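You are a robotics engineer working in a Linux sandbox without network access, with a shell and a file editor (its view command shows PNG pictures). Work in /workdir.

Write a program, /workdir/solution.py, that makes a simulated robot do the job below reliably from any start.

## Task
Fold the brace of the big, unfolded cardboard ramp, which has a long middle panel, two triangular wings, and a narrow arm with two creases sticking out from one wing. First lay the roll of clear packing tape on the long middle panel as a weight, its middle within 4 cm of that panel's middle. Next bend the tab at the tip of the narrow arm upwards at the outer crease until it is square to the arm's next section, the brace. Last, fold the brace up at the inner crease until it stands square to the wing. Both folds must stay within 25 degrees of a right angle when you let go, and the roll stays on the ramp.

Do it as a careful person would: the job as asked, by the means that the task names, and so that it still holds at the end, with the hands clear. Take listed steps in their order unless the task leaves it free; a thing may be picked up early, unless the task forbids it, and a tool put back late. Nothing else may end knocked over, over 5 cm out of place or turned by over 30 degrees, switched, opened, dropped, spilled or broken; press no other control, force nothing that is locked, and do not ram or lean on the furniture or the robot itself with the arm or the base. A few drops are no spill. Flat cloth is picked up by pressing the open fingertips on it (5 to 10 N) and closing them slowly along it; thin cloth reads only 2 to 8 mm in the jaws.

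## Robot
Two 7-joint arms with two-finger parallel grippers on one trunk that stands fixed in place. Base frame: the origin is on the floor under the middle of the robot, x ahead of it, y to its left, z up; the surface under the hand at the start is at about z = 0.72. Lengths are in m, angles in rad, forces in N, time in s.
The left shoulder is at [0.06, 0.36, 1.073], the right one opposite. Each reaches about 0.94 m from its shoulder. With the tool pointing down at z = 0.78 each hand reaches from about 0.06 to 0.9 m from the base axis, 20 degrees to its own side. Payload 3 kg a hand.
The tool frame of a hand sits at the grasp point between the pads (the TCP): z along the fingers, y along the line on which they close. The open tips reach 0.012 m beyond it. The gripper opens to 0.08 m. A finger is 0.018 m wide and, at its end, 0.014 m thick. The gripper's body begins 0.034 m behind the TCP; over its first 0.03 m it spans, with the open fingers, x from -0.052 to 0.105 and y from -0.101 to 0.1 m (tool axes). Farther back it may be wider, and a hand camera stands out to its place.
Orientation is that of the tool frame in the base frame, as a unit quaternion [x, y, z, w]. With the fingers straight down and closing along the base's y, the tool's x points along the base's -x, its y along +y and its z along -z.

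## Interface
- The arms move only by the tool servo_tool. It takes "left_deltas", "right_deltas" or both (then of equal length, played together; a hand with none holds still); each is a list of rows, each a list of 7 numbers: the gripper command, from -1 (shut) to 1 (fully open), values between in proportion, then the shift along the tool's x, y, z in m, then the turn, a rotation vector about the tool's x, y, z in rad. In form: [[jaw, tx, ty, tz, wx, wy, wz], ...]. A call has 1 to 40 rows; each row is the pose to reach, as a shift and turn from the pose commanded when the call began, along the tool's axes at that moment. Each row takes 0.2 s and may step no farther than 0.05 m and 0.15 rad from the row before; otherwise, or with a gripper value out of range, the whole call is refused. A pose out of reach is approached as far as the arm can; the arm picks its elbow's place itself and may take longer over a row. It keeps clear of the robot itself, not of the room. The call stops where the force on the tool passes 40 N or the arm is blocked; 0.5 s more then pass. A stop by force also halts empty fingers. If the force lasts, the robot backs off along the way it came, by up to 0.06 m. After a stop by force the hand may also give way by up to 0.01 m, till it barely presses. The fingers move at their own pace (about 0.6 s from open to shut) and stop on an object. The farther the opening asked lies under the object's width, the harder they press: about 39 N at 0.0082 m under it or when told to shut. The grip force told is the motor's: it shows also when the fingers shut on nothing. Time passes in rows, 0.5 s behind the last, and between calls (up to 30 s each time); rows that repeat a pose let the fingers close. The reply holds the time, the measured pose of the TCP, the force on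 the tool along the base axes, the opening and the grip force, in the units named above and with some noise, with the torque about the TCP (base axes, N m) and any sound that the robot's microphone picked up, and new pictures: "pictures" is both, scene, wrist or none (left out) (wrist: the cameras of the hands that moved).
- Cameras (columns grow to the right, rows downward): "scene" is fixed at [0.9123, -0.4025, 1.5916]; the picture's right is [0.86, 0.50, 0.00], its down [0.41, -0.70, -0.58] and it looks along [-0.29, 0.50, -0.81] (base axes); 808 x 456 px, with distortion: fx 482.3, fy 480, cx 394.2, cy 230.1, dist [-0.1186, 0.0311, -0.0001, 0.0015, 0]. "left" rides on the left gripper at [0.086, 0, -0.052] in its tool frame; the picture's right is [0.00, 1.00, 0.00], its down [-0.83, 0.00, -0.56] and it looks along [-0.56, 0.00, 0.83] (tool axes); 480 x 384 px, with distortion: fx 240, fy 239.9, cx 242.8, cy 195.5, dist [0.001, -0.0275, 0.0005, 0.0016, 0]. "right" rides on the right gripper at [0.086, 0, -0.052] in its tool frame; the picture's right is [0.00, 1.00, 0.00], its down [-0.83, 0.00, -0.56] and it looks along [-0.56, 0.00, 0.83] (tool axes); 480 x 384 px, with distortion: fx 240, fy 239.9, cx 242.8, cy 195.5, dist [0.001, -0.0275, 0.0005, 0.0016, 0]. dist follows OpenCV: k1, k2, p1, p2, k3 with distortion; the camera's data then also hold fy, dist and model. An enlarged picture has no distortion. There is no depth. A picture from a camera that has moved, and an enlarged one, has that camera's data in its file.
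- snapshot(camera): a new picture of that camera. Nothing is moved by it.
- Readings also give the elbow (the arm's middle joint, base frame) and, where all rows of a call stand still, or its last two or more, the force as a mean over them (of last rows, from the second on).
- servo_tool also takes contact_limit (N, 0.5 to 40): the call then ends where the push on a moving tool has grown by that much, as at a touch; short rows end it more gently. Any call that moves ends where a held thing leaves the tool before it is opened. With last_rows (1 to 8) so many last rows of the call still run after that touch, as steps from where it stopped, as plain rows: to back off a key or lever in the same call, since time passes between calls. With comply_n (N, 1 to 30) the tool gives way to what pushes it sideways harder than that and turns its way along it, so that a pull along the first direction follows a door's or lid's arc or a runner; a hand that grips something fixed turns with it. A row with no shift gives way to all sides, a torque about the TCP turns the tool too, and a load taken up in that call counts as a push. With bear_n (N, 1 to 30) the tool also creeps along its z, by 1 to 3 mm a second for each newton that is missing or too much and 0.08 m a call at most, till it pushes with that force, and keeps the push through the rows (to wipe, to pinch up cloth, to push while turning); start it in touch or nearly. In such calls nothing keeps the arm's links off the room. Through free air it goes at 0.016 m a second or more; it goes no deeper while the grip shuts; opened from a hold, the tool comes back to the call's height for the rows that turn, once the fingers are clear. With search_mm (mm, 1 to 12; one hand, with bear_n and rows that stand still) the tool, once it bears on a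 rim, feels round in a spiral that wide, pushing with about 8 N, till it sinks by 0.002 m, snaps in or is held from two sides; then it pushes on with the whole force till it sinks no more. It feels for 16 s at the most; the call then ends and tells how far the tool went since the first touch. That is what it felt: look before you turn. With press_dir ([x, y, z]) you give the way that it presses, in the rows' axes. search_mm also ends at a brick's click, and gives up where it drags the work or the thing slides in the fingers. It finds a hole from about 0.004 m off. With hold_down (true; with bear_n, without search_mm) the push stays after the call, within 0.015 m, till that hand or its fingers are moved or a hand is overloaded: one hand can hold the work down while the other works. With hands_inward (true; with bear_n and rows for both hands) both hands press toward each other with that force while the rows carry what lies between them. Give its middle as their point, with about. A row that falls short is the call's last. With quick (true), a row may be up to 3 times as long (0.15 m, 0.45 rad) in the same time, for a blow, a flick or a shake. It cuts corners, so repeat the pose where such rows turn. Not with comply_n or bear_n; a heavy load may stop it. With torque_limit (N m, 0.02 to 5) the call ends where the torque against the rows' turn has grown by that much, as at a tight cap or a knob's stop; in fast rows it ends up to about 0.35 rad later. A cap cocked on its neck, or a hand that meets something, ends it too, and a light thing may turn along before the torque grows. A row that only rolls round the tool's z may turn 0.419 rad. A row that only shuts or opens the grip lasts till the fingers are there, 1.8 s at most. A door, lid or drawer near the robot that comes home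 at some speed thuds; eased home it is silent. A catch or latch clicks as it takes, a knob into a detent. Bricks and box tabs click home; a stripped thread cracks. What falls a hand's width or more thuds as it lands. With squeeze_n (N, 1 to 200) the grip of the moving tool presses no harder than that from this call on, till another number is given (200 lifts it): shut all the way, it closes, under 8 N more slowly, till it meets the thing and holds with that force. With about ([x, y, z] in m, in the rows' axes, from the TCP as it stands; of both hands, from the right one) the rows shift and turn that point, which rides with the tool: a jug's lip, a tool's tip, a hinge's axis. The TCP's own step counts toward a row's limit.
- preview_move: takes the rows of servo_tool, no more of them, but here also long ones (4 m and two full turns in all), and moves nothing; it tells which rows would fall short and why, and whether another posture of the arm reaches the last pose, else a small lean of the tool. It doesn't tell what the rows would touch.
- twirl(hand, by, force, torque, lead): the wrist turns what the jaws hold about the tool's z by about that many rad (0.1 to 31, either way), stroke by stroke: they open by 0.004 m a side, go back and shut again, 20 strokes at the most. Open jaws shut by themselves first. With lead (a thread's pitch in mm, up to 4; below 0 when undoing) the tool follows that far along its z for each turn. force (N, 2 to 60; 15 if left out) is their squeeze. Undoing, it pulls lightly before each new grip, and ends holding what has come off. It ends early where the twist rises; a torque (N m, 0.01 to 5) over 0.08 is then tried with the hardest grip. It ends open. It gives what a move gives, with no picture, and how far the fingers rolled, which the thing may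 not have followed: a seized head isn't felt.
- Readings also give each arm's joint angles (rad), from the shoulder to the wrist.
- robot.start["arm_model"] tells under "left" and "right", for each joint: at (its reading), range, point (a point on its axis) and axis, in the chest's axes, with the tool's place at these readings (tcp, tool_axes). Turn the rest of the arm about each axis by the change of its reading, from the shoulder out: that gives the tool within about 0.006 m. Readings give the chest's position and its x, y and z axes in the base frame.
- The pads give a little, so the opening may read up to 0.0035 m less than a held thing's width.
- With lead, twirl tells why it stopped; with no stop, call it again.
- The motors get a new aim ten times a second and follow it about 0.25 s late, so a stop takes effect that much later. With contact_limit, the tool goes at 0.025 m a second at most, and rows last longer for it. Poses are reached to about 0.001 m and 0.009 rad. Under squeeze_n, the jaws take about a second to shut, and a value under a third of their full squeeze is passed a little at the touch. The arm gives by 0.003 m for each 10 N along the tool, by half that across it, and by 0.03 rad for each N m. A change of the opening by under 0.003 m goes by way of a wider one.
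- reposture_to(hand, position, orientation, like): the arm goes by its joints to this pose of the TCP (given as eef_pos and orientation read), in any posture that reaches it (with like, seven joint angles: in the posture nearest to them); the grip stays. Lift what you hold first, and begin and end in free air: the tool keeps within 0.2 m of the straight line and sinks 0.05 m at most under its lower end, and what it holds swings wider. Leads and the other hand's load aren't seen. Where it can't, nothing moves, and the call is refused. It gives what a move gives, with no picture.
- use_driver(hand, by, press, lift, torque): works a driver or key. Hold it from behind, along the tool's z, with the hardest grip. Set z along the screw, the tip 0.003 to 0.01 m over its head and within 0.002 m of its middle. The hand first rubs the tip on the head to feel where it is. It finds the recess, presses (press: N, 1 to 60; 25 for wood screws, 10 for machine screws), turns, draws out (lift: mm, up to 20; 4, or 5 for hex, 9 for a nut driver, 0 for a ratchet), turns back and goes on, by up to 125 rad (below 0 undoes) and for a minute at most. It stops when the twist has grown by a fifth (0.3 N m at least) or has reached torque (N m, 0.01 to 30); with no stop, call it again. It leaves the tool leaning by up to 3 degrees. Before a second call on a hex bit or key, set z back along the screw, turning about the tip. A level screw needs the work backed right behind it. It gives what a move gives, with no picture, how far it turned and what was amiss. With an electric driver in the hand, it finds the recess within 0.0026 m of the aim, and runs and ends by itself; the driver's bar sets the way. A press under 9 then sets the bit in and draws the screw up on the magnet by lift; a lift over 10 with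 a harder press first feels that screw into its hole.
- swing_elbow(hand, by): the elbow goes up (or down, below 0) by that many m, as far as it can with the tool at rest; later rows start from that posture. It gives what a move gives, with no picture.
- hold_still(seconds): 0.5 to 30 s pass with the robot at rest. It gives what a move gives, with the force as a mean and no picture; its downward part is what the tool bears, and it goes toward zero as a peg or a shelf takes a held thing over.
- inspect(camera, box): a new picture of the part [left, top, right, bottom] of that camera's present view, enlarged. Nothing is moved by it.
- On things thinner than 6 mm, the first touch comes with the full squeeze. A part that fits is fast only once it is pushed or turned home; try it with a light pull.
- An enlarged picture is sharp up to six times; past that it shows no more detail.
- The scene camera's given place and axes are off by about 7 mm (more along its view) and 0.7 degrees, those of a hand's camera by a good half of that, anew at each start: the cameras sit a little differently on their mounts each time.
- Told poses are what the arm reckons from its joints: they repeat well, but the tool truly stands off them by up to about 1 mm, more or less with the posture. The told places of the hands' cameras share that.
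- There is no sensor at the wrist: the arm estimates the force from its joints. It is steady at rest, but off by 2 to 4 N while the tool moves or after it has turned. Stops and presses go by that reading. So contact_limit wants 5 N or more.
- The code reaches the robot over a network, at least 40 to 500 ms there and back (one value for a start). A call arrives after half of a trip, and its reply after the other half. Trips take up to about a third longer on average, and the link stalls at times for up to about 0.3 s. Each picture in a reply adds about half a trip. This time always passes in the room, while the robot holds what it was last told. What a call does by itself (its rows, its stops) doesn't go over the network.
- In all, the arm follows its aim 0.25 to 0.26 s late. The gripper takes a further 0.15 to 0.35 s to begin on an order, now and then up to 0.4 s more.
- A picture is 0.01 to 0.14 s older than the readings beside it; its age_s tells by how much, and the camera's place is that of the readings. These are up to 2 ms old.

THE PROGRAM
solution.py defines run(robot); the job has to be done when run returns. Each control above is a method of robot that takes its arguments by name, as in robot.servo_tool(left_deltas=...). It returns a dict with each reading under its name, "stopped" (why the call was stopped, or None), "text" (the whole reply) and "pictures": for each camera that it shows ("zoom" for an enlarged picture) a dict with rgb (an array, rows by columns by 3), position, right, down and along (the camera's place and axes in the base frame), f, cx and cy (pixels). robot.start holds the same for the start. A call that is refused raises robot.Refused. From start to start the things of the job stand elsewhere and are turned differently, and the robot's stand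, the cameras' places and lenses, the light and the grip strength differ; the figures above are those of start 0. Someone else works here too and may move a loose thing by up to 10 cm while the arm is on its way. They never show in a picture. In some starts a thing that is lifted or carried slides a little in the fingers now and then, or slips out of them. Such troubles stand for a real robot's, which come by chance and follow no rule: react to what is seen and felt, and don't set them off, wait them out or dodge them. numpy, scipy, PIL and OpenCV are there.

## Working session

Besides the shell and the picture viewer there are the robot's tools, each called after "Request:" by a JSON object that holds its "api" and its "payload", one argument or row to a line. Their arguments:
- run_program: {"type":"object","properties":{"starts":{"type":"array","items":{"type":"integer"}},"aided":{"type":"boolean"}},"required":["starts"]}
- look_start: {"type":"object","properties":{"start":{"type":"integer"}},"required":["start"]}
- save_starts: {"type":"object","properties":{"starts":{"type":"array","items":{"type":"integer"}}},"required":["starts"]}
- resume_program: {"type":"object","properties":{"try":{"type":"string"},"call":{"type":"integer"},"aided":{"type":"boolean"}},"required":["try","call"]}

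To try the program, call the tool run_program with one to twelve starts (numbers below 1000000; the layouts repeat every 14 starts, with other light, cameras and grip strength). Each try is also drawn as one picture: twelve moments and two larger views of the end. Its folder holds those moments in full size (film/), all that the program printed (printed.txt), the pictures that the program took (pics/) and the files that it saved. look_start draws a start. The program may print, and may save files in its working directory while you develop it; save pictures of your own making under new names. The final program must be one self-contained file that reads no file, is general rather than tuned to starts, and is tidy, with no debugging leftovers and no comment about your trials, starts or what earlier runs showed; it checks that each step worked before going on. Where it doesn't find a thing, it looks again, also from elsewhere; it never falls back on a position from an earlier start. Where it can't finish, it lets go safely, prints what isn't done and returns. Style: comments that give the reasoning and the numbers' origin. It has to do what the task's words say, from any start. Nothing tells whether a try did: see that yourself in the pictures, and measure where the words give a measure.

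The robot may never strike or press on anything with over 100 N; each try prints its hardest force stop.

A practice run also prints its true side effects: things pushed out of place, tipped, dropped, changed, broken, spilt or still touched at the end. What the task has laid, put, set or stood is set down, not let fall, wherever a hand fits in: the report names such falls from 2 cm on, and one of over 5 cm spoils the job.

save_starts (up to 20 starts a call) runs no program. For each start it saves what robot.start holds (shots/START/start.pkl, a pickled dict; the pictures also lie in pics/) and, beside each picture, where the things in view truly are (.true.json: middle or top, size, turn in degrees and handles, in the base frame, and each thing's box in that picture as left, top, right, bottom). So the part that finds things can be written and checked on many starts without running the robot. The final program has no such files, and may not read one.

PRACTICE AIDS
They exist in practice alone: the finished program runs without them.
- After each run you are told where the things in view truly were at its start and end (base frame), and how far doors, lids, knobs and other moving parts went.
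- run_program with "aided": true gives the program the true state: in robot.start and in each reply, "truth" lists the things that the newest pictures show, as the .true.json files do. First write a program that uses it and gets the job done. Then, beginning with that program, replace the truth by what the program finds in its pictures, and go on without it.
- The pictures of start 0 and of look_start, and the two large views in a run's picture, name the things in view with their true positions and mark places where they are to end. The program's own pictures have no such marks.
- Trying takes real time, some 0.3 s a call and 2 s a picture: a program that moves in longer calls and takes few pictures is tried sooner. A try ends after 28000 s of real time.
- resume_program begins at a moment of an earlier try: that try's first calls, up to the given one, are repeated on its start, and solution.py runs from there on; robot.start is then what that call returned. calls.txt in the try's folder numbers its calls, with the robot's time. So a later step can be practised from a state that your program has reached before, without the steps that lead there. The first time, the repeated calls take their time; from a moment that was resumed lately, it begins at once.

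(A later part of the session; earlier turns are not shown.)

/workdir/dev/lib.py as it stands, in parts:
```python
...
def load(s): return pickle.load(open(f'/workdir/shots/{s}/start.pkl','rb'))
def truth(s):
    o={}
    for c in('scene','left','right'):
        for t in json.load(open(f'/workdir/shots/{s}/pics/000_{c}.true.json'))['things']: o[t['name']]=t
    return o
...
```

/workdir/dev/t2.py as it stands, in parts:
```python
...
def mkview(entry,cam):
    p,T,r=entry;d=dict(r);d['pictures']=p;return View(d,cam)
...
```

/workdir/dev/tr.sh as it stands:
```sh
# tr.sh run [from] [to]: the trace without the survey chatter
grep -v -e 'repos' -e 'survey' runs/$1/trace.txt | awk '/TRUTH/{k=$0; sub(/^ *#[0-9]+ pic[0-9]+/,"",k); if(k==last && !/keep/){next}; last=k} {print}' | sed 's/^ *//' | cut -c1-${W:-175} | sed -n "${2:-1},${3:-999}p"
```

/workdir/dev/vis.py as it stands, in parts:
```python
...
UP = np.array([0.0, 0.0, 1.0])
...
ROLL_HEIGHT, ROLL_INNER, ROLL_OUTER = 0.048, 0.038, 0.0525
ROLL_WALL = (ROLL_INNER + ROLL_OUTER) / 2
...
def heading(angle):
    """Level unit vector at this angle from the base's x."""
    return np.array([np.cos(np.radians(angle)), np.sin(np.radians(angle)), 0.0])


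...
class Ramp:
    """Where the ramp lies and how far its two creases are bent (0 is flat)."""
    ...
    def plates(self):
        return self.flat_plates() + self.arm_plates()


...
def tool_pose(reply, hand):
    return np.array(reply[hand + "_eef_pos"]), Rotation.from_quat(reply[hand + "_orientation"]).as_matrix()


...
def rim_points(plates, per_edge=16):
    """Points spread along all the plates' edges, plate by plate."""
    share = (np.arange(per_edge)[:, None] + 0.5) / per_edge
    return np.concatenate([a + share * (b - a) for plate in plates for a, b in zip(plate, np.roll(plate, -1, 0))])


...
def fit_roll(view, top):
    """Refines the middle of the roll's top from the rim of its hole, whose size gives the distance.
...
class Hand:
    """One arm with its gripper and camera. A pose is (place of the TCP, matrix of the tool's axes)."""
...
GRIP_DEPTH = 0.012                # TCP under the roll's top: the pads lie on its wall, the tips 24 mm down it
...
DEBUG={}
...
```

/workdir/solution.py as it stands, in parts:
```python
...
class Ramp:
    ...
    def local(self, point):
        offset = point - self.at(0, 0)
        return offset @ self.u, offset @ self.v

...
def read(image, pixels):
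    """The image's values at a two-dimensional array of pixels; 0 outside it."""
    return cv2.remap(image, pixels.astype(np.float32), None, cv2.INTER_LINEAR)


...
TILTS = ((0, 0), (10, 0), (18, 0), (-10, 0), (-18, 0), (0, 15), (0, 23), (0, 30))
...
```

```bash
cd /workdir; grep -H -E "PROBE|   grip |slipped|did not" runs/010_*/trace.txt | sed 's/runs\///; s/\/trace.txt//' | cut -c1-140; sh dev/tr.sh 010_start5 1 32
```

```text
010_start12:   grip right 190 -1 10 0 (-0.05, -0.085) [0.063 0.023 0.064]
010_start12:   PROBE [-0.6847 44.5701  8.6888] tilt 0 bottom 0.72 w 0.0144
010_start12:   PROBE [-0.0402 44.0904  8.2653] tilt 0 bottom 0.769 w 0.0144
010_start12:   PROBE [-0.8309 44.6199  8.8559] tilt 0 bottom 0.768 w 0.0144
010_start12:   grip left 0 -1 0 0 (0.0, 0.0) [0.047 0.087 0.   ]
010_start12:The fingers did not get round the roll's wall; trying another place on it.
010_start12:   grip left 0 1 0 0 (0.0, 0.0) [0.089 0.087 0.   ]
010_start12:   PROBE [  0.2    -44.4752  12.45  ] tilt 1 bottom 0.737 w 0.0139
010_start12:   PROBE [  0.3622 -45.5188  12.5   ] tilt 1 bottom 0.764 w 0.0139
010_start12:   PROBE [ -0.0168 -44.9668  12.4492] tilt 0 bottom 0.765 w 0.0139
010_start2:   grip right 0 1 0 0 (-0.05, -0.085) [0.032 0.026 0.063]
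010_start2:   PROBE [  0.4682 -44.047   10.1872] tilt 0 bottom 0.72 w 0.0152
010_start2:   PROBE [ -0.0447 -44.7731  10.0116] tilt 0 bottom 0.767 w 0.0152
010_start2:   PROBE [ -0.2249 -44.7445  10.4947] tilt 0 bottom 0.766 w 0.0152
010_start2:   grip left 0 -1 0 0 (0.0, 0.0) [0.051 0.137 0.   ]
010_start2:   PROBE [-0.17   45.0665 14.2229] tilt 2 bottom 0.735 w 0.0149
010_start2:   PROBE [ 0.9566 45.3338 15.3915] tilt 1 bottom 0.76 w 0.0146
010_start2:   PROBE [ 0.8705 44.9278 15.2064] tilt 1 bottom 0.761 w 0.0146
010_start3:   grip right 0 1 -10 0 (-0.05, -0.085) [0.038 0.039 0.056]
010_start3:The fingers did not get round the roll's wall; trying another place on it.
010_start3:   grip right -110 -1 -18 0 (-0.05, -0.085) [0.026 0.027 0.056]
010_start3:   PROBE [ 2.9128 44.465  12.3806] tilt 0 bottom 0.72 w 0.0152
010_start3:   PROBE [ 3.5485 45.5447 12.2797] tilt 0 bottom 0.765 w 0.0152
010_start3:   PROBE [ 3.2252 44.8171 13.2557] tilt 0 bottom 0.763 w 0.015
010_start3:   grip left 0 -1 0 0 (0.0, 0.0) [0.052 0.138 0.   ]
010_start3:   PROBE [ 2.5067 44.9987 12.2592] tilt 2 bottom 0.735 w 0.015
010_start3:   PROBE [-0.8011 45.2291 13.2976] tilt 1 bottom 0.762 w 0.0145
010_start3:   PROBE [-0.098  45.3675 14.2099] tilt 1 bottom 0.763 w 0.0138
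010_start5:   grip left 130 -1 10 0 (0.0, 0.0) [0.065 0.029 0.058]
010_start5:   PROBE [-1.0187 43.9186 14.5003] tilt 0 bottom 0.72 w 0.0152
010_start5:   PROBE [-1.0186 44.6111 14.5167] tilt 1 bottom 0.762 w 0.0152
010_start5:   PROBE [-26.3375 132.1796  47.6516] tilt 7 bottom 0.719 w 0.0
010_start5:The roll slipped out of the fingers.
010_start5:   grip left 130 -1 0 0 (0.0, 0.0) [0.079 0.043 0.059]
010_start5:   PROBE [ 0.3719 43.7071  7.4237] tilt 0 bottom 0.731 w 0.0152
010_start5:   PROBE [ 0.2591 44.1926  8.2118] tilt 0 bottom 0.77 w 0.0152
010_start5:   PROBE [ 0.5879 44.0235  9.3833] tilt 0 bottom 0.768 w 0.0145
010_start6:   grip right -90 -1 0 0 (-0.05, -0.085) [0.028 0.019 0.058]
010_start6:   grip right 0 1 0 0 (-0.05, -0.085) [0.032 0.024 0.061]
010_start6:The fingers did not get round the roll's wall; trying another place on it.
010_start6:   grip right -60 1 -10 0 (-0.08, -0.11) [0.032 0.012 0.068]
010_start6:   PROBE [  1.0886 -44.4568  12.5042] tilt 0 bottom 0.72 w 0.0146
010_start6:   PROBE [  0.9934 -45.1593  12.1268] tilt 0 bottom 0.765 w 0.0146
010_start6:   PROBE [  0.199  -44.7203  12.6394] tilt 0 bottom 0.765 w 0.0146
010_start6:   grip left 0 -1 0 0 (0.0, 0.0) [0.032 0.136 0.   ]
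010_start6:   PROBE [ 1.3342 45.0862 12.7854] tilt 2 bottom 0.734 w 0.015
010_start6:   PROBE [ 0.4147 45.3189 13.3818] tilt 2 bottom 0.763 w 0.015
010_start6:   PROBE [ 1.5796 45.2987 12.8236] tilt 2 bottom 0.763 w 0.0151
010_start7:   grip right 180 -1 0 0 (-0.05, -0.085) [0.073 0.055 0.06 ]
010_start7:   grip right 160 -1 -10 0 (-0.08, -0.11) [0.014 0.041 0.057]
010_start7:The fingers did not get round the roll's wall; trying another place on it.
010_start7:   grip right -100 1 0 0 (-0.08, -0.11) [0.002 0.046 0.062]
010_start7:   PROBE [  0.8018 -45.8061  11.4322] tilt 0 bottom 0.72 w 0.0152
010_start7:   PROBE [  0.606  -45.0892  12.0235] tilt 0 bottom 0.766 w 0.0152
010_start7:   PROBE [  0.5391 -45.1883  11.4495] tilt 0 bottom 0.767 w 0.0152
010_start7:   grip left 0 -1 0 0 (0.0, 0.0) [0.037 0.122 0.   ]
010_start7:   PROBE [ 0.5931 44.935  13.8806] tilt 2 bottom 0.734 w 0.014
010_start7:   PROBE [ 0.9134 45.0269 14.4   ] tilt 2 bottom 0.76 w 0.014
010_start7:   PROBE [ 0.8604 44.9423 13.1676] tilt 2 bottom 0.762 w 0.014
#0 pic0 TRUTH [0.655, 0.162, 0.736] 7.0 br 16.8 tab 24.0 wing 0.0 roll [0.709, -0.148, 0.744] 0 tail None
#5 pic2 TRUTH [0.655, 0.162, 0.736] 7.0 br 16.8 tab 24.0 wing 0.0 roll [0.709, -0.148, 0.744] 0 tail 0.0
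roll [ 0.71  -0.15   0.768] [ 0.7094 -0.1472  0.7679] (63, 72, array([-0.0541,  0.0026]))
Roll 31.3 cm from the panel's middle, tab at 24, brace at 17 degrees.
grip left 130 -1 10 0 (0.0, 0.0) [0.065 0.029 0.058]
#16 servo left t39 [0.7002, -0.1037, 0.8156] [ 0.7  1.  -0.   1.1 -0.1  0.9 -2.2] w 0.0481 F [1.6, 2.3, 2.9] 
hover [ 0.7094 -0.1482  0.7699] (54, 55, array([0.0089, 0.0005]))
#18 servo left t43 [0.7003, -0.1042, 0.7581] [ 0.7  1.2 -0.   1.  -0.1  0.8 -2.2] w 0.0481 F [1.4, -1.8, -0.1] 
#19 servo left t45 [0.7004, -0.1043, 0.7583] [ 0.7  1.2 -0.   1.  -0.1  0.8 -2.2] w 0.0152 F [1.5, -1.6, 0.5] 
#20 pic8 TRUTH [0.655, 0.162, 0.736] 7.0 br 16.8 tab 24.0 wing 0.0 roll [0.711, -0.147, 0.744] 0 tail 0.1
PROBE [-1.0187 43.9186 14.5003] tilt 0 bottom 0.72 w 0.0152
#21 servo left t47 [0.6992, -0.1038, 0.8018] [ 0.7  1.1 -0.   1.1 -0.2  0.9 -2.2] w 0.0152 F [0.9, -1.2, -2.6] 
#22 pic9 TRUTH [0.655, 0.162, 0.736] 7.0 br 16.8 tab 24.0 wing 0.0 roll [0.71, -0.147, 0.787] 1 tail 0.1
PROBE [-1.0186 44.6111 14.5167] tilt 1 bottom 0.762 w 0.0152
#23 servo left t49 [0.6695, 0.0367, 0.8012] [ 0.6  0.8 -0.1  1.7 -0.2  0.6 -2.1] w 0.0 F [1.4, -0.3, -1.5] stopped in row 9 (left hand): the held thing left the tool; the comm
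#24 pic10 TRUTH [0.655, 0.162, 0.736] 7.0 br 16.8 tab 24.0 wing -0.0 roll [0.701, -0.093, 0.75] 7 tail 0.0
PROBE [-26.3375 132.1796  47.6516] tilt 7 bottom 0.719 w 0.0
The roll slipped out of the fingers.
#25 servo left t52 [0.6698, 0.0352, 0.8009] [ 0.6  0.8 -0.1  1.7 -0.2  0.6 -2.1] w 0.0478 F [1.3, -0.6, -1.4] 
#26 servo left t54 [0.6693, 0.0347, 1.0304] [ 0.5  0.5  0.   1.5 -0.   1.2 -2.3] w 0.0478 F [3.2, -1.9, 0.1] 
#28 servo left t60 [0.4544, 0.0252, 1.0303] [ 0.7 -0.  -0.   2.2 -0.   1.   0. ] w 0.0798 F [0.8, -1.2, -1.1] 
roll [ 0.702 -0.1    0.768] [ 0.7037 -0.0979  0.7712] (69, 72, array([ 0.0997, -0.0487]))
Roll 26.5 cm from the panel's middle, tab at 23, brace at 17 degrees.
grip left 130 -1 0 0 (0.0, 0.0) [0.079 0.043 0.059]
#36 servo left t80 [0.6917, -0.0547, 0.8189] [ 0.6  1.   0.   1.2 -0.   1.  -2.3] w 0.0478 F [1.6, -1.0, -0.8] 
hover [ 0.702  -0.0954  0.7755] (55, 57, array([ 0.1267, -0.0053]))
#38 servo left t84 [0.6905, -0.0519, 0.7631] [ 0.5  1.1  0.   1.2 -0.1  0.9 -2.3] w 0.0478 F [-0.9, -0.9, -1.0] 
#39 servo left t86 [0.6906, -0.0518, 0.7634] [ 0.5  1.1  0.   1.2 -0.1  0.9 -2.3] w 0.0152 F [-0.7, -0.4, -1.0] 
#40 pic16 TRUTH [0.655, 0.162, 0.736] 7.0 br 16.7 tab 24.0 wing -0.0 roll [0.702, -0.094, 0.756] 0 tail 0.0
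PROBE [ 0.3719 43.7071  7.4237] tilt 0 bottom 0.731 w 0.0152
#41 servo left t87 [0.6906, -0.0513, 0.8022] [ 0.5  1.   0.1  1.2 -0.1  0.9 -2.3] w 0.0152 F [-1.0, -1.4, -0.7] 
#42 pic17 TRUTH [0.655, 0.162, 0.736] 7.0 br 16.7 tab 23.9 wing -0.0 roll [0.702, -0.094, 0.794] 0 tail 0.0
```

```bash
cd /workdir; cat dev/show.py dev/lib.py dev/mk.sh; diff <(cat dev/p1_head.py dev/p2_vis.py dev/p3_move.py dev/p4_job.py dev/p5_dev.py) solution.py && echo same
```

```text
# show.py run idx,idx : pictures with the mask and the true ramp / roll drawn in
from vis import *
from t2 import *
L=pickle.load(open(sys.argv[1]+'/log.pkl','rb'));ims=[]
for i in map(int,sys.argv[2].split(',')):
    cam=list(L[i][0])[0];V=mkview(L[i],cam);T=L[i][1]
    im=draw(L[i],cam,V,[tramp(T)] if T else [],z=1).copy()
    c,_=cv2.findContours((V.usable<.5).astype(np.uint8),cv2.RETR_LIST,cv2.CHAIN_APPROX_SIMPLE);cv2.drawContours(im,c,-1,(255,0,0),1)
    cv2.putText(im,f'{i} {cam}',(5,18),0,.6,(0,255,255),2);ims.append(cv2.resize(im,(480,384)) if cam=='scene' else im)
n=min(len(ims),int(sys.argv[3]) if len(sys.argv)>3 else 3)
while len(ims)%n: ims.append(ims[0]*0)
cv2.imwrite('/workdir/dev/o.png',np.vstack([np.hstack(ims[i:i+n]) for i in range(0,len(ims),n)]))
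import pickle,json,cv2,numpy as np
def load(s): return pickle.load(open(f'/workdir/shots/{s}/start.pkl','rb'))
def truth(s):
    o={}
    for c in('scene','left','right'):
        for t in json.load(open(f'/workdir/shots/{s}/pics/000_{c}.true.json'))['things']: o[t['name']]=t
    return o
def loadpic(p):
    j=json.load(open(p[:-4]+'.json')); j={k:(np.array(v) if isinstance(v,list) else v) for k,v in j.items()}
    j['rgb']=cv2.imread(p)[:,:,::-1].copy(); return j
def project(p,P):
    d=np.asarray(P,float)-p['position']
    z=d@p['along']; x=d@p['right']/z; y=d@p['down']/z
    if p.get('dist') is not None:
        k1,k2,p1,p2,k3=p['dist']; r=x*x+y*y; g=1+r*(k1+r*(k2+r*k3))
        x,y=x*g+2*p1*x*y+p2*(r+2*x*x), y*g+p1*(r+2*y*y)+2*p2*x*y
        bad=(r>2.2)|(z<=0)
        x=np.where(bad,-99,x)
    return np.stack([p['cx']+p['f']*x,p['cy']+p.get('fy',p['f'])*y],-1)
def rect(p,o,eu,ev,ur,vr,res=0.001):
    U,V=np.meshgrid(np.arange(*ur,res),np.arange(*vr,res),indexing='ij')
    P=np.asarray(o)+U[...,None]*eu+V[...,None]*ev
    q=project(p,P).astype(np.float32)
    return cv2.remap(p['rgb'],q[...,0],q[...,1],cv2.INTER_CUBIC)
cd /workdir/dev; cat p1_head.py p2_vis.py p3_move.py p4_job.py p5_dev.py > vis.py; cp vis.py ../solution.py
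same
```

```bash
cd /workdir; sh dev/mk.sh; cat >> solution.py <<'E'
_cc=choose_carry
def choose_carry(hands,ramp,top,failed):
    global TILTS
    old=TILTS
    if np.hypot(*ramp.local(top))>0.2: TILTS=((0,30),) if top[0]>0.85 else ((0,15),)
    try: return _cc(hands,ramp,top,failed)
    finally: TILTS=old
E
python3 -c "import ast;ast.parse(open('/workdir/solution.py').read())"
```

```text
(no output)
```

Request:
{"api": "run_program", "payload": {
  "starts": [4,8,11],
  "aided": true
}}

```text
start 4: the program ran to its end; ended at 230 s after 94 calls; force stops 0; side effects: none; picture: runs/011_start4/film.png
truly, at the start (base frame, m): packing tape roll middle [0.862, -0.153, 0.744], turned -87.0 degrees; cardboard ramp middle [0.755, 0.162, 0.736], turned -83.0 degrees; brace tab middle [0.633, -0.158, 0.8], turned to 24.0 degrees (shut 0.0, open 90.0); ramp brace middle [0.622, -0.072, 0.75], turned to 16.8 degrees (shut 0.0, open 90.0); tape machine cover middle [0.513, -0.455, 0.799], turned to -0.0 degrees (shut 0.0, open 105.0); tape machine lever middle [0.568, -0.545, 0.833], turned to -0.0 degrees (shut 0.0, open 65.0); cutting board middle [0.63, 0.101, 0.726], turned -88.0 degrees; part-used tape roll middle [0.511, -0.455, 0.764], turned -60.0 degrees; tape machine middle [0.558, -0.455, 0.76], turned -90.0 degrees; pencil middle [0.58, -0.315, 0.724], turned 7.0 degrees; braced ramp side middle [0.686, 0.061, 0.734], turned to 0.0 degrees (shut 0.0, open 90.0); steel ruler middle [0.606, 0.308, 0.721], turned -180.0 degrees; golf ball middle [0.749, -0.392, 0.745], turned -90.0 degrees; plain ramp side middle [0.704, 0.239, 0.733], turned to -0.0 degrees (shut 0.0, open 90.0); cardboard strip middle [0.725, -0.335, 0.722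], turned 3.0 degrees; golf ball middle [0.762, -0.438, 0.745], turned -90.0 degrees
truly, at the end (base frame, m): packing tape roll middle [0.753, 0.158, 0.762], turned -63.0 degrees; cardboard ramp middle [0.752, 0.161, 0.736], turned -83.0 degrees; brace tab middle [0.61, 0.018, 0.841], turned to 88.8 degrees (shut 0.0, open 90.0); ramp brace middle [0.616, -0.033, 0.786], turned to 85.0 degrees (shut 0.0, open 90.0); tape machine cover middle [0.513, -0.455, 0.799], turned to -0.0 degrees (shut 0.0, open 105.0); tape machine lever middle [0.568, -0.545, 0.833], turned to -0.0 degrees (shut 0.0, open 65.0); part-used tape roll middle [0.511, -0.455, 0.764], turned -60.0 degrees; tape machine middle [0.558, -0.455, 0.76], turned -90.0 degrees; glue gun switch middle [0.561, -0.678, 0.83], slid to 0.0 (shut 0.0, open 0.007); pencil middle [0.58, -0.315, 0.724], turned 7.0 degrees; hot glue gun middle [0.578, -0.65, 0.774], turned 60.0 degrees; glue stick in the gun middle [0.533, -0.727, 0.825], slid to 0.0 (shut 0.0, open 0.055); glue gun trigger middle [0.572, -0.66, 0.763], turned to -0.0 degrees (shut 0.0, open 20.0); steel ruler middle [0.606, 0.308, 0.721], turned -180.0 degrees; golf ball middle [0.749, -0.392, 0.745], turned -90.0 degrees; golf ball middle [0.762, -0.438, 0.745], turned -90.0 degrees
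truly, parts that move: brace tab turns from 0 (shut) to 90 (open) degrees: 24 at the start, 23.7 to 92.9 on the way, 88.8 at the end; ramp brace turns from 0 (shut) to 90 (open) degrees: 16.8 at the start, 15.1 to 85 on the way, 85 at the end; tape machine cover turns from 0 (shut) to 105 (open) degrees: -0 at the start, -0 to -0 on the way, -0 at the end; tape machine lever turns from 0 (shut) to 65 (open) degrees: -0 at the start, -0 to -0 on the way, -0 at the end; braced ramp side turns from 0 (shut) to 90 (open) degrees: 0 at the start, 0 to 0.1 on the way, 0 at the end; plain ramp side turns from 0 (shut) to 90 (open) degrees: -0 at the start, -0 to -0 on the way, 0 at the end; glue gun switch slides from 0 (shut) to 7 (open) mm: 0 at the start, 0 to 0 on the way, 0 at the end; glue gun trigger turns from 0 (shut) to 20 (open) degrees: -0 at the start, -0 to -0 on the way, -0 at the end
Roll 33.3 cm from the panel's middle, tab at 24, brace at 17 degrees.
Roll 10.0 cm from the panel's middle, tab at 24, brace at 17 degrees.
Roll 0.6 cm from the panel's middle, tab at 23, brace at 17 degrees.
Roll 0.3 cm from the panel's middle, tab at 90, brace at 18 degrees.
Roll 0.5 cm from the panel's middle, tab at 86, brace at 85 degrees.
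Done.

start 8: the program ran to its end; ended at 230 s after 93 calls; force stops 0; side effects: none; picture: runs/011_start8/film.png
truly, at the start (base frame, m): packing tape roll middle [0.896, -0.202, 0.744], turned 6.0 degrees; cardboard ramp middle [0.755, 0.162, 0.736], turned -83.0 degrees; brace tab middle [0.633, -0.158, 0.8], turned to 24.0 degrees (shut 0.0, open 90.0); ramp brace middle [0.622, -0.072, 0.75], turned to 16.8 degrees (shut 0.0, open 90.0); tape machine cover middle [0.513, -0.455, 0.799], turned to -0.0 degrees (shut 0.0, open 105.0); pencil middle [0.58, -0.315, 0.724], turned 7.0 degrees; part-used tape roll middle [0.511, -0.455, 0.764], turned -60.0 degrees; tape machine middle [0.558, -0.455, 0.76], turned -90.0 degrees; tape machine lever middle [0.568, -0.545, 0.833], turned to -0.0 degrees (shut 0.0, open 65.0); cutting board middle [0.63, 0.101, 0.726], turned -88.0 degrees; braced ramp side middle [0.686, 0.061, 0.734], turned to 0.0 degrees (shut 0.0, open 90.0); plain ramp side middle [0.704, 0.239, 0.733], turned to -0.0 degrees (shut 0.0, open 90.0); cardboard strip middle [0.725, -0.335, 0.722], turned 3.0 degrees; golf ball middle [0.749, -0.392, 0.745], turned -90.0 degrees; steel ruler middle [0.606, 0.308, 0.721], turned -180.0 degrees; golf ball middle [0.762, -0.438, 0.745], turned -90.0 degrees
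truly, at the end (base frame, m): packing tape roll middle [0.759, 0.156, 0.762], turned 27.0 degrees; cardboard ramp middle [0.758, 0.159, 0.736], turned -84.0 degrees; brace tab middle [0.613, 0.017, 0.841], turned to 89.6 degrees (shut 0.0, open 90.0); ramp brace middle [0.618, -0.033, 0.786], turned to 84.1 degrees (shut 0.0, open 90.0); tape machine cover middle [0.513, -0.455, 0.799], turned to -0.0 degrees (shut 0.0, open 105.0); tape machine lever middle [0.568, -0.545, 0.833], turned to -0.0 degrees (shut 0.0, open 65.0); part-used tape roll middle [0.511, -0.455, 0.764], turned -60.0 degrees; tape machine middle [0.558, -0.455, 0.76], turned -90.0 degrees; glue gun switch middle [0.561, -0.678, 0.83], slid to 0.0 (shut 0.0, open 0.007); pencil middle [0.58, -0.315, 0.724], turned 7.0 degrees; hot glue gun middle [0.578, -0.65, 0.774], turned 60.0 degrees; glue stick in the gun middle [0.533, -0.727, 0.825], slid to 0.0 (shut 0.0, open 0.055); glue gun trigger middle [0.572, -0.66, 0.763], turned to -0.0 degrees (shut 0.0, open 20.0); steel ruler middle [0.606, 0.308, 0.721], turned -180.0 degrees; golf ball middle [0.749, -0.392, 0.745], turned -90.0 degrees; golf ball middle [0.762, -0.438, 0.745], turned -90.0 degrees
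truly, parts that move: brace tab turns from 0 (shut) to 90 (open) degrees: 24 at the start, 22.2 to 92.1 on the way, 89.6 at the end; ramp brace turns from 0 (shut) to 90 (open) degrees: 16.8 at the start, 16.4 to 84.1 on the way, 84.1 at the end; tape machine cover turns from 0 (shut) to 105 (open) degrees: -0 at the start, -0 to -0 on the way, -0 at the end; tape machine lever turns from 0 (shut) to 65 (open) degrees: -0 at the start, -0 to -0 on the way, -0 at the end; braced ramp side turns from 0 (shut) to 90 (open) degrees: 0 at the start, 0 to 0 on the way, 0 at the end; plain ramp side turns from 0 (shut) to 90 (open) degrees: -0 at the start, -0 to -0 on the way, 0 at the end; glue gun switch slides from 0 (shut) to 7 (open) mm: 0 at the start, 0 to 0 on the way, 0 at the end; glue stick in the gun slides from 0 (shut) to 55 (open) mm: 0 at the start, 0 to 0 on the way, 0 at the end
Roll 39.1 cm from the panel's middle, tab at 24, brace at 17 degrees.
Roll 10.0 cm from the panel's middle, tab at 24, brace at 18 degrees.
Roll 0.6 cm from the panel's middle, tab at 22, brace at 18 degrees.
Roll 0.3 cm from the panel's middle, tab at 90, brace at 19 degrees.
Roll 0.6 cm from the panel's middle, tab at 87, brace at 84 degrees.
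Done.

start 11: the program ran to its end; ended at 239 s after 107 calls; force stops 0; side effects: none; picture: runs/011_start11/film.png
truly, at the start (base frame, m): packing tape roll middle [0.823, -0.133, 0.744], turned 2.0 degrees; cardboard ramp middle [0.705, 0.212, 0.736], turned -83.0 degrees; brace tab middle [0.583, -0.108, 0.8], turned to 24.0 degrees (shut 0.0, open 90.0); ramp brace middle [0.572, -0.022, 0.75], turned to 16.8 degrees (shut 0.0, open 90.0); cutting board middle [0.58, 0.151, 0.726], turned -88.0 degrees; braced ramp side middle [0.636, 0.111, 0.734], turned to 0.0 degrees (shut 0.0, open 90.0); tape machine cover middle [0.463, -0.405, 0.799], turned to -0.0 degrees (shut 0.0, open 105.0); plain ramp side middle [0.654, 0.289, 0.733], turned to -0.0 degrees (shut 0.0, open 90.0); tape machine lever middle [0.518, -0.495, 0.833], turned to -0.0 degrees (shut 0.0, open 65.0); steel ruler middle [0.556, 0.358, 0.721], turned -180.0 degrees; pencil middle [0.53, -0.265, 0.724], turned 7.0 degrees; tape machine middle [0.508, -0.405, 0.76], turned -90.0 degrees; golf ball middle [0.699, -0.342, 0.745], turned -90.0 degrees; cardboard strip middle [0.675, -0.285, 0.722], turned 3.0 degrees; golf ball middle [0.712, -0.388, 0.745], turned -90.0 degrees; tub lid middle [0.705, -0.365, 0.729], turned -90.0 degrees
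truly, at the end (base frame, m): packing tape roll middle [0.708, 0.212, 0.762], turned 38.0 degrees; cardboard ramp middle [0.706, 0.211, 0.736], turned -83.0 degrees; brace tab middle [0.562, 0.068, 0.84], turned to 90.2 degrees (shut 0.0, open 90.0); ramp brace middle [0.567, 0.018, 0.786], turned to 83.8 degrees (shut 0.0, open 90.0); tape machine lever middle [0.518, -0.495, 0.833], turned to -0.0 degrees (shut 0.0, open 65.0); tape machine cover middle [0.463, -0.405, 0.799], turned to -0.0 degrees (shut 0.0, open 105.0); glue gun switch middle [0.511, -0.628, 0.83], slid to 0.0 (shut 0.0, open 0.007); tape machine middle [0.508, -0.405, 0.76], turned -90.0 degrees; hot glue gun middle [0.528, -0.6, 0.774], turned 60.0 degrees; glue stick in the gun middle [0.483, -0.677, 0.825], slid to 0.0 (shut 0.0, open 0.055); glue gun trigger middle [0.522, -0.61, 0.763], turned to -0.0 degrees (shut 0.0, open 20.0); steel ruler middle [0.556, 0.358, 0.721], turned -180.0 degrees; pencil middle [0.53, -0.265, 0.724], turned 7.0 degrees; plain ramp side middle [0.656, 0.289, 0.733], turned to 0.0 degrees (shut 0.0, open 90.0); golf ball middle [0.712, -0.388, 0.745], turned -90.0 degrees; golf ball middle [0.699, -0.342, 0.745], turned -90.0 degrees
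truly, parts that move: brace tab turns from 0 (shut) to 90 (open) degrees: 24 at the start, 23.6 to 91.8 on the way, 90.2 at the end; ramp brace turns from 0 (shut) to 90 (open) degrees: 16.8 at the start, 15.7 to 83.8 on the way, 83.8 at the end; braced ramp side turns from 0 (shut) to 90 (open) degrees: 0 at the start, 0 to 0 on the way, 0 at the end; tape machine cover turns from 0 (shut) to 105 (open) degrees: -0 at the start, -0 to -0 on the way, -0 at the end; plain ramp side turns from 0 (shut) to 90 (open) degrees: -0 at the start, -0 to -0 on the way, 0 at the end; tape machine lever turns from 0 (shut) to 65 (open) degrees: -0 at the start, -0 to -0 on the way, -0 at the end; glue gun switch slides from 0 (shut) to 7 (open) mm: 0 at the start, 0 to 0 on the way, 0 at the end; glue stick in the gun slides from 0 (shut) to 55 (open) mm: 0 at the start, 0 to 0 on the way, 0 at the end
Roll 36.5 cm from the panel's middle, tab at 23, brace at 17 degrees.
The roll is not where it was; looking again.
Roll 40.5 cm from the panel's middle, tab at 23, brace at 17 degrees.
Roll 9.8 cm from the panel's middle, tab at 23, brace at 17 degrees.
Roll 0.3 cm from the panel's middle, tab at 23, brace at 17 degrees.
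Roll 0.5 cm from the panel's middle, tab at 90, brace at 18 degrees.
Roll 0.3 cm from the panel's middle, tab at 87, brace at 84 degrees.
Done.
```

```bash
cd /workdir; sh dev/mk.sh; grep -H -E "PROBE|   grip |slipped|did not" runs/011_*/trace.txt | sed 's/runs\///; s/\/trace.txt//' | cut -c1-140; sh dev/tr.sh 011_start8 4 18
```

```text
011_start11:   grip right 190 -1 0 15 (-0.05, -0.085) [0.088 0.01  0.05 ]
011_start11:   grip right -80 -1 0 30 (-0.05, -0.085) [0.02  0.062 0.053]
011_start11:   PROBE [-0.5802 45.4375 18.5578] tilt 31 bottom 0.713 w 0.0149
011_start11:   PROBE [-0.1376 45.5253 18.5406] tilt 30 bottom 0.752 w 0.0149
011_start11:   PROBE [ 0.4318 45.0334 17.9419] tilt 1 bottom 0.757 w 0.0149
011_start11:   grip left 0 -1 0 0 (0.0, 0.0) [0.054 0.136 0.   ]
011_start11:   PROBE [-0.1352 45.2269 14.3668] tilt 2 bottom 0.735 w 0.0149
011_start11:   PROBE [-0.1742 45.3458 15.5813] tilt 1 bottom 0.76 w 0.0146
011_start11:   PROBE [-0.6978 45.584  16.1231] tilt 1 bottom 0.762 w 0.0146
011_start4:   grip right 150 1 0 30 (-0.05, -0.085) [0.027 0.023 0.183]
011_start4:   PROBE [ -0.5624 -45.1691  18.6469] tilt 31 bottom 0.714 w 0.0146
011_start4:   PROBE [ -0.0342 -45.3613  17.7076] tilt 30 bottom 0.752 w 0.0146
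011_start4:   PROBE [ -0.5859 -44.0603  18.2916] tilt 2 bottom 0.758 w 0.0146
011_start4:   grip left 0 -1 0 0 (0.0, 0.0) [0.051 0.075 0.   ]
011_start4:   PROBE [ 0.1821 45.5212 14.0571] tilt 2 bottom 0.735 w 0.0153
011_start4:   PROBE [ 0.2563 44.738  13.8012] tilt 1 bottom 0.76 w 0.0151
011_start4:   PROBE [ 0.1466 45.1465 14.8465] tilt 1 bottom 0.763 w 0.0151
011_start8:   grip right -110 -1 0 30 (-0.05, -0.085) [0.005 0.057 0.058]
011_start8:   PROBE [-2.8312 45.8712  8.0829] tilt 32 bottom 0.72 w 0.0173
011_start8:   PROBE [-2.9674 46.5205  8.0157] tilt 32 bottom 0.769 w 0.0173
011_start8:   PROBE [-1.9303 46.686   7.761 ] tilt 6 bottom 0.764 w 0.0173
011_start8:   grip left 0 -1 0 0 (0.0, 0.0) [0.049 0.075 0.   ]
011_start8:   PROBE [ 1.0594 45.4943 15.213 ] tilt 2 bottom 0.735 w 0.0155
011_start8:   PROBE [ 0.1635 45.6063 15.6374] tilt 2 bottom 0.758 w 0.0154
011_start8:   PROBE [-0.1105 45.934  16.5174] tilt 1 bottom 0.761 w 0.0154
Roll 39.1 cm from the panel's middle, tab at 24, brace at 17 degrees.
grip right -110 -1 0 30 (-0.05, -0.085) [0.005 0.057 0.058]
#15 servo right t42 [0.8552, -0.1969, 0.8134] [ 0.6  1.1 -0.5  1.4  0.4  0.3  1.8] w 0.048 F [-3.0, -2.0, 2.0] 
hover [ 0.8948 -0.2004  0.7653] (72, 72, array([-0.0085, -0.011 ]))
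#17 servo right t47 [0.8491, -0.1932, 0.7518] [ 0.6  1.2 -0.5  1.3  0.5  0.3  1.8] w 0.048 F [-0.1, -0.7, -0.1] 
#18 servo right t49 [0.8492, -0.1932, 0.7522] [ 0.6  1.2 -0.5  1.3  0.5  0.3  1.8] w 0.0173 F [0.4, -1.2, 1.4] 
#19 pic8 TRUTH [0.755, 0.162, 0.736] 7.0 br 16.8 tab 24.0 wing 0.0 roll [0.892, -0.203, 0.768] 32 tail -12.0
PROBE [-2.8312 45.8712  8.0829] tilt 32 bottom 0.72 w 0.0173
#20 servo right t52 [0.8498, -0.1929, 0.8016] [ 0.6  1.1 -0.5  1.4  0.5  0.3  1.8] w 0.0173 F [-0.6, -1.8, -2.5] 
#21 pic9 TRUTH [0.755, 0.162, 0.736] 7.0 br 16.8 tab 24.0 wing 0.0 roll [0.893, -0.203, 0.818] 32 tail -12.0
PROBE [-2.9674 46.5205  8.0157] tilt 32 bottom 0.769 w 0.0173
#22 servo right t56 [0.6721, 0.0592, 0.8017] [ 0.8  1.  -0.3  1.3  0.4  0.9  1.8] w 0.0173 F [2.4, -0.7, -1.9] 
#23 pic10 TRUTH [0.755, 0.162, 0.736] 7.0 br 16.8 tab 24.0 wing 0.0 roll [0.718, 0.068, 0.794] 6 tail -12.0
PROBE [-1.9303 46.686   7.761 ] tilt 6 bottom 0.764 w 0.0173
#24 servo right t62 [0.6723, 0.0604, 0.7688] [ 0.8  1.1 -0.3  1.3  0.4  0.9  1.8] w 0.017 F [-1.5, -0.3, 2.1] stopped in row 17 (right hand): the force on the tool changed by 
```

```bash
cd /workdir/dev; sed -n 1,25p t2.py; cat > t5.py <<'E'
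# the held roll in the hand's picture
from vis import *
from t2 import *
import glob
for run in sorted(glob.glob('../runs/01[01]_*')+glob.glob('../runs/009_start12')+glob.glob('../runs/009_start7')):
    L=pickle.load(open(run+'/log.pkl','rb'))
    for i,e in enumerate(L):
        cam=list(e[0])[0]
        if cam=='scene' or not .01<e[2][cam+'_width']<.03: continue
        V=mkview(e,cam);t=e[1]['packing tape roll'];p,R=tool_pose(e[2],cam)
        c=np.array(t['centre'])
        if t['tilt']>5: continue
        top=c+[0,0,.024]; side=np.sign((top-p)@R[:,1])
        guess=p-0+side*ROLL_WALL*R[:,1]+GRIP_DEPTH*UP
        f=fit_roll(V,guess);d=DEBUG['roll']
        print(run[8:],i,'true-guess',((top-guess)*1e3).round(0),'fit-guess',None if f is None else ((f-guess)*1e3).round(0),d[0],d[1],np.degrees(d[2]).round())
E
python3 t5.py
```

```text
from vis import *
import pickle,time,sys
np.set_printoptions(precision=4,suppress=True,linewidth=200)
def tramp(T):
    c=T['cardboard ramp']['centre'];return Ramp(c[0],c[1],T['cardboard ramp']['yaw']+90,T['ramp brace']['now'],T['brace tab']['now'])
def mkview(entry,cam):
    p,T,r=entry;d=dict(r);d['pictures']=p;return View(d,cam)
def draw(entry,cam,V,ramps,z=2):
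    p=entry[0][cam]
    lens=np.array([[V.focal[0],0,V.centre[0]],[0,V.focal[1],V.centre[1]],[0,0,1]])
    im=cv2.undistort(p['rgb'],lens,np.array(p['dist'],float))[:,:,::-1]
    im=cv2.resize(im,None,fx=z,fy=z,interpolation=cv2.INTER_CUBIC)
    for r,col in zip(ramps,[(0,255,0),(0,0,255),(255,0,0)]):
        if r is None: continue
        for pl in r.plates():
            cv2.polylines(im,[np.round(((V.project(pl)+.5)*z-.5)*8).astype(np.int32)],True,col,1,cv2.LINE_AA,shift=3)
    return im
if __name__=='__main__':
  ims=[]
  for run in('005_start4','005_start5'):
    L=pickle.load(open(f'../runs/{run}/log.pkl','rb'))
    for i in [1,2,3,4,5,6,14,15,16,29,30,31,32,33,34]:
        cam=list(L[i][0])[0];V=mkview(L[i],cam);t=tramp(L[i][1]);t0=time.time()
        m=measure_ramp(V,Ramp(t.x+.015,t.y-.012,t.yaw+2))
        print(run,i,cam,np.round(DEBUG['agree'],2),None if m is None else np.array([m.x-t.x,m.y-t.y,m.yaw-t.yaw,m.brace-t.brace,m.tab-t.tab]),'%.1f'%(time.time()-t0))
009_start12 8 true-guess [ 0.  1. 12.] fit-guess None 10 21 [-3. 12.]
009_start12 9 true-guess [-0.  1. 12.] fit-guess None 12 26 [-3. 11.]
009_start12 20 true-guess [  1.   1. -18.] fit-guess None 7 14 [-5. 10.]
009_start12 21 true-guess [  0.   0. -18.] fit-guess None 7 14 [-9. 13.]
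009_start12 32 true-guess [ -1.   1. -15.] fit-guess None 9 13 [-5.  9.]
009_start12 33 true-guess [ -0.   0. -14.] fit-guess None 7 14 [-7.  5.]
009_start7 8 true-guess [ -2.   1. -22.] fit-guess None 5 21 [-9. -6.]
009_start7 20 true-guess [-0.  0.  4.] fit-guess None 3 14 [-1.  0.]
009_start7 21 true-guess [0. 0. 4.] fit-guess [3. 2. 4.] 15 16 [5. 3.]
009_start7 27 true-guess [-0. -0.  8.] fit-guess [-0.  4.  2.] 14 14 [2. 1.]
009_start7 28 true-guess [-1. -0.  8.] fit-guess [-2.  1.  2.] 14 18 [-1.  3.]
010_start12 8 true-guess [0. 1. 3.] fit-guess [-2. -1.  2.] 13 13 [-0. -0.]
010_start12 9 true-guess [1. 2. 4.] fit-guess [-2. -1.  2.] 13 13 [-1. -0.]
010_start12 10 true-guess [0. 1. 3.] fit-guess [-2. -1.  3.] 15 15 [-1. -0.]
010_start12 21 true-guess [ 0.  1. -0.] fit-guess [-0. -6. -7.] 14 17 [-13.   9.]
010_start12 22 true-guess [-0. -0. -0.] fit-guess None 9 16 [-6.  7.]
010_start12 23 true-guess [ 0.  0. -0.] fit-guess None 10 15 [-7.  7.]
010_start2 8 true-guess [-1.  1.  2.] fit-guess None 19 31 [-1.  1.]
010_start2 9 true-guess [-0.  0.  2.] fit-guess [ 1.  2. -4.] 26 26 [ 0. -0.]
010_start2 10 true-guess [-0.  0.  2.] fit-guess [ 0.  1. -5.] 26 26 [-0.  0.]
010_start2 16 true-guess [ 0. -0. -2.] fit-guess [ 9.  6. -4.] 20 20 [ 2. -2.]
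010_start2 17 true-guess [-1.  0. -3.] fit-guess [ 0.  3. -2.] 21 21 [0. 1.]
010_start2 18 true-guess [-1. -0. -3.] fit-guess [ 0.  3. -2.] 19 19 [1. 1.]
010_start3 13 true-guess [-1. -1. -1.] fit-guess None 17 28 [-9.  3.]
010_start3 14 true-guess [ 0. -0. -1.] fit-guess None 18 29 [-6.  6.]
010_start3 15 true-guess [-0. -1. -2.] fit-guess [ 2. -2. -4.] 15 19 [ 1. -0.]
010_start3 21 true-guess [-2.  1. -0.] fit-guess [ 9.  9. -9.] 22 22 [ 2. -2.]
010_start3 22 true-guess [ 1. -0. -1.] fit-guess [ 5.  5. -6.] 22 22 [1. 1.]
010_start3 23 true-guess [ 0.  0. -2.] fit-guess None 20 36 [-17.  -1.]
010_start5 8 true-guess [ 1.  2. -2.] fit-guess [ 1.  5. -4.] 28 28 [ 0. -0.]
010_start5 9 true-guess [ 1.  1. -2.] fit-guess [ 0.  4. -4.] 28 28 [ 1. -1.]
010_start5 16 true-guess [0. 2. 5.] fit-guess [-2.  2.  2.] 17 17 [-0.  0.]
010_start5 17 true-guess [0. 1. 4.] fit-guess [-1.  3.  2.] 17 17 [-0.  0.]
010_start5 18 true-guess [-0.  1.  3.] fit-guess [-2.  1. -0.] 18 19 [-1. -0.]
010_start6 18 true-guess [ 1. -0. -0.] fit-guess [ 0. -1. -0.] 20 20 [ 0. -0.]
010_start6 19 true-guess [ 1. -1. -0.] fit-guess [ 0. -3. -1.] 21 21 [0. 0.]
010_start6 20 true-guess [ 2. -0. -0.] fit-guess [ 2. -1. -1.] 19 19 [ 0. -0.]
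010_start6 26 true-guess [-1.  0. -1.] fit-guess [11.  7. -8.] 22 22 [-0.  0.]
010_start6 27 true-guess [-0.  0. -1.] fit-guess [ 2.  2. -4.] 21 21 [0. 2.]
010_start6 28 true-guess [-1.  0. -1.] fit-guess [ 1.  2. -3.] 20 20 [-0.  2.]
010_start7 18 true-guess [-1.  1.  1.] fit-guess [1. 3. 3.] 17 18 [ 0. -0.]
010_start7 19 true-guess [ 0.  1. -0.] fit-guess [2. 3. 3.] 18 18 [ 0. -0.]
010_start7 20 true-guess [-0.  1.  1.] fit-guess [0. 3. 2.] 20 20 [1. 0.]
010_start7 26 true-guess [-1. -0. -2.] fit-guess None 13 34 [-11.  -3.]
010_start7 27 true-guess [-1.  0. -2.] fit-guess None 6 22 [-5. -5.]
010_start7 28 true-guess [-1.  0. -1.] fit-guess None 16 34 [-4.  1.]
011_start11 15 true-guess [-0.  0. -6.] fit-guess None 5 18 [-0.  0.]
011_start11 21 true-guess [ 0.  0. -2.] fit-guess [ 3.  8. -3.] 19 19 [ 1. -2.]
011_start11 22 true-guess [ 0. -0. -4.] fit-guess [-4.  3.  0.] 18 18 [-1.  2.]
011_start11 23 true-guess [ 1.  0. -4.] fit-guess [-4.  3. -1.] 19 19 [-0.  1.]
011_start4 10 true-guess [-1. -1. -6.] fit-guess None 9 18 [  5. -10.]
011_start4 16 true-guess [-0.  0. -2.] fit-guess [ 3.  2. -4.] 21 21 [2. 0.]
011_start4 17 true-guess [-1. -0. -2.] fit-guess [-0. -0. -2.] 19 19 [-0.  2.]
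011_start4 18 true-guess [-0. -0. -3.] fit-guess [-0.  0. -3.] 20 20 [-0.  1.]
011_start8 16 true-guess [-1.  1. -3.] fit-guess [ 0. -2. -1.] 15 19 [-2. -7.]
011_start8 17 true-guess [-0.  0. -4.] fit-guess None 17 27 [-2. -3.]
011_start8 18 true-guess [ 0.  1. -5.] fit-guess None 22 34 [-11.   2.]
```

```bash
cd /workdir/dev; cat > t6.py <<'E'
import glob,re,numpy as np
for f in sorted(glob.glob('../runs/*/trace.txt')):
    last=None;held=False
    for l in open(f):
        if re.search(r'w 0\.0[12]',l): held=True
        m=re.search(r'TRUTH \[(.*?)\].*roll \[(.*?)\]',l)
        if m:
            r=np.array(eval(m[1]+','));p=np.array(eval(m[2]+','))
            if last is not None and not held and (np.linalg.norm(p-last[1])>.02 or np.linalg.norm(r-last[0])>.02): print(f[8:-10],l.split()[0],'roll',last[1],'->',p,round(np.linalg.norm(p-last[1]),3),'ramp',round(np.linalg.norm(r-last[0]),3))
            last=r,p;held=False
E
python3 t6.py; nproc
cat > t7.py <<'E'
from vis import *
from lib import load,truth
from multiprocessing import Pool
import sys
def job(s):
    d=load(s);T=truth(s);rb=type('R',(),dict(start=d));H=[Hand(rb,'left'),Hand(rb,'right')]
    c=T['cardboard ramp']['centre'];ramp=Ramp(c[0],c[1],7,16.8,24);top0=np.array(T['packing tape roll']['centre'])+[0,0,.024]
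    o=[]
    pts=np.concatenate([rim_points(ramp.plates(),30)])
    pts=pts[pts[:,2]<0.77]
    for a in range(0,360,30):
        top=top0+float(sys.argv[1])*heading(a)
        if np.linalg.norm((pts-top)[:,:2],axis=1).min()<ROLL_OUTER: o.append('-');continue
        r=choose_carry(H,ramp,top,[])
        o.append('NONE(%.2f,%.2f)'%ramp.local(top) if r is None else f"{r[0].hand.name[0]}{r[0].lean}/{r[0].cant}:{DEBUG[r][0]*1e3:.0f},{DEBUG[r][2]*1e3:.0f}")
    return s,o
for s,o in Pool(4).map(job,range(14)): print(s,*o)
E
python3 t7.py 0.1
```

```text
008_start1 #36 roll [ 0.682 -0.049  0.744] -> [ 0.641 -0.096  0.744] 0.062 ramp 0.0
008_start12 #84 roll [ 0.846 -0.173  0.744] -> [ 0.891 -0.134  0.744] 0.06 ramp 0.0
010_start6 #16 roll [ 0.846 -0.117  0.744] -> [ 0.792 -0.148  0.744] 0.062 ramp 0.0
010_start7 #16 roll [ 0.766 -0.173  0.744] -> [ 0.714 -0.165  0.744] 0.053 ramp 0.0
010_start7 #21 roll [ 0.714 -0.165  0.744] -> [ 0.686 -0.161  0.744] 0.028 ramp 0.0
011_start11 #16 roll [ 0.823 -0.133  0.744] -> [ 0.886 -0.149  0.744] 0.065 ramp 0.0
2
0 r0/23:33,52 r0/30:30,56 l0/23:51,55 l-18/0:29,41 l-10/0:31,46 l-18/0:29,52 - r-10/0:6,160 r0/0:28,58 r0/0:46,59 r18/0:64,61 r0/15:19,57
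1 l-10/0:33,47 l0/0:41,52 l0/0:95,57 l0/0:64,58 l-10/0:33,48 - - NONE(-0.11,-0.35) l0/0:2,69 l0/0:28,62 l10/0:63,58 l-18/0:34,56
2 r0/15:35,54 r0/15:43,53 l0/23:101,39 l-10/0:51,61 l0/0:61,58 l0/0:18,61 r-10/0:10,59 r-10/0:27,62 r0/0:46,59 r0/0:61,56 r0/0:36,62 r-10/0:25,46
3 r0/23:40,55 r0/23:47,55 r0/15:51,52 l-18/0:41,49 l0/0:35,57 l0/0:45,59 l0/15:25,46 r0/0:30,55 r0/0:49,60 r0/0:77,61 r-10/0:38,57 r0/15:28,55
4 NONE(0.17,-0.34) NONE(0.16,-0.29) r0/30:43,57 r0/15:33,56 r10/0:71,63 r0/0:50,60 r0/0:29,60 r0/0:37,57 r0/0:41,65 r10/0:71,59 r0/15:11,54 r0/30:25,55
5 r0/0:57,53 r0/0:55,55 r0/0:48,54 l0/0:94,59 l0/0:34,56 - - r-18/0:6,57 r-10/0:31,57 r10/0:46,58 r-10/0:43,59 r0/0:40,55
6 NONE(0.20,-0.36) NONE(0.19,-0.30) r0/30:52,55 l0/23:117,37 l-10/0:31,53 l0/0:46,73 l10/0:47,63 r0/0:53,62 r0/0:72,56 r-10/0:32,61 r-18/0:32,67 r0/30:32,55
7 r-10/0:60,48 r-10/0:51,46 r0/0:47,56 l-10/0:32,60 l0/0:41,59 l0/30:34,30 NONE(-0.08,-0.33) r-18/0:18,63 r0/0:31,61 r0/0:51,57 r0/0:30,61 r-10/0:37,46
8 NONE(0.19,-0.39) NONE(0.19,-0.34) NONE(0.16,-0.30) r0/15:41,53 r0/0:21,53 r0/0:54,68 r0/0:32,68 r0/0:37,64 r0/0:62,59 r18/0:67,60 r0/23:9,56 NONE(0.18,-0.44)
9 r0/0:45,53 r0/0:58,58 r0/0:29,52 l0/0:35,61 l0/0:35,56 r-18/0:16,65 r-18/0:13,70 r0/0:23,81 r0/0:35,58 r0/0:35,54 r0/0:56,56 r0/0:34,60
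10 r0/0:89,58 r0/0:89,58 r0/0:65,53 r0/0:43,52 l0/0:83,60 l0/0:33,56 l0/0:17,64 r0/0:26,59 r10/0:38,60 r-10/0:33,59 r0/0:35,53 r0/0:69,57
11 r0/23:38,60 r0/23:48,56 r0/15:51,53 l-18/0:32,42 l-10/0:34,59 l0/0:56,56 r0/0:31,57 r0/0:30,52 r0/0:55,58 r0/0:29,60 r-18/0:30,57 r0/15:30,56
12 r0/30:19,54 r0/30:22,56 r0/15:31,60 r18/0:62,67 r0/0:43,72 r0/0:22,63 r0/0:5,61 r0/0:21,56 r0/0:30,58 r10/0:42,61 r18/0:65,56 r0/23:6,54
13 r0/0:54,56 r0/0:58,53 r0/0:41,57 l-10/0:30,56 l0/0:43,61 r-18/0:21,57 r-18/0:16,62 r-10/0:35,75 r0/0:37,53 r0/0:51,59 r0/0:39,57 r0/0:33,55
```

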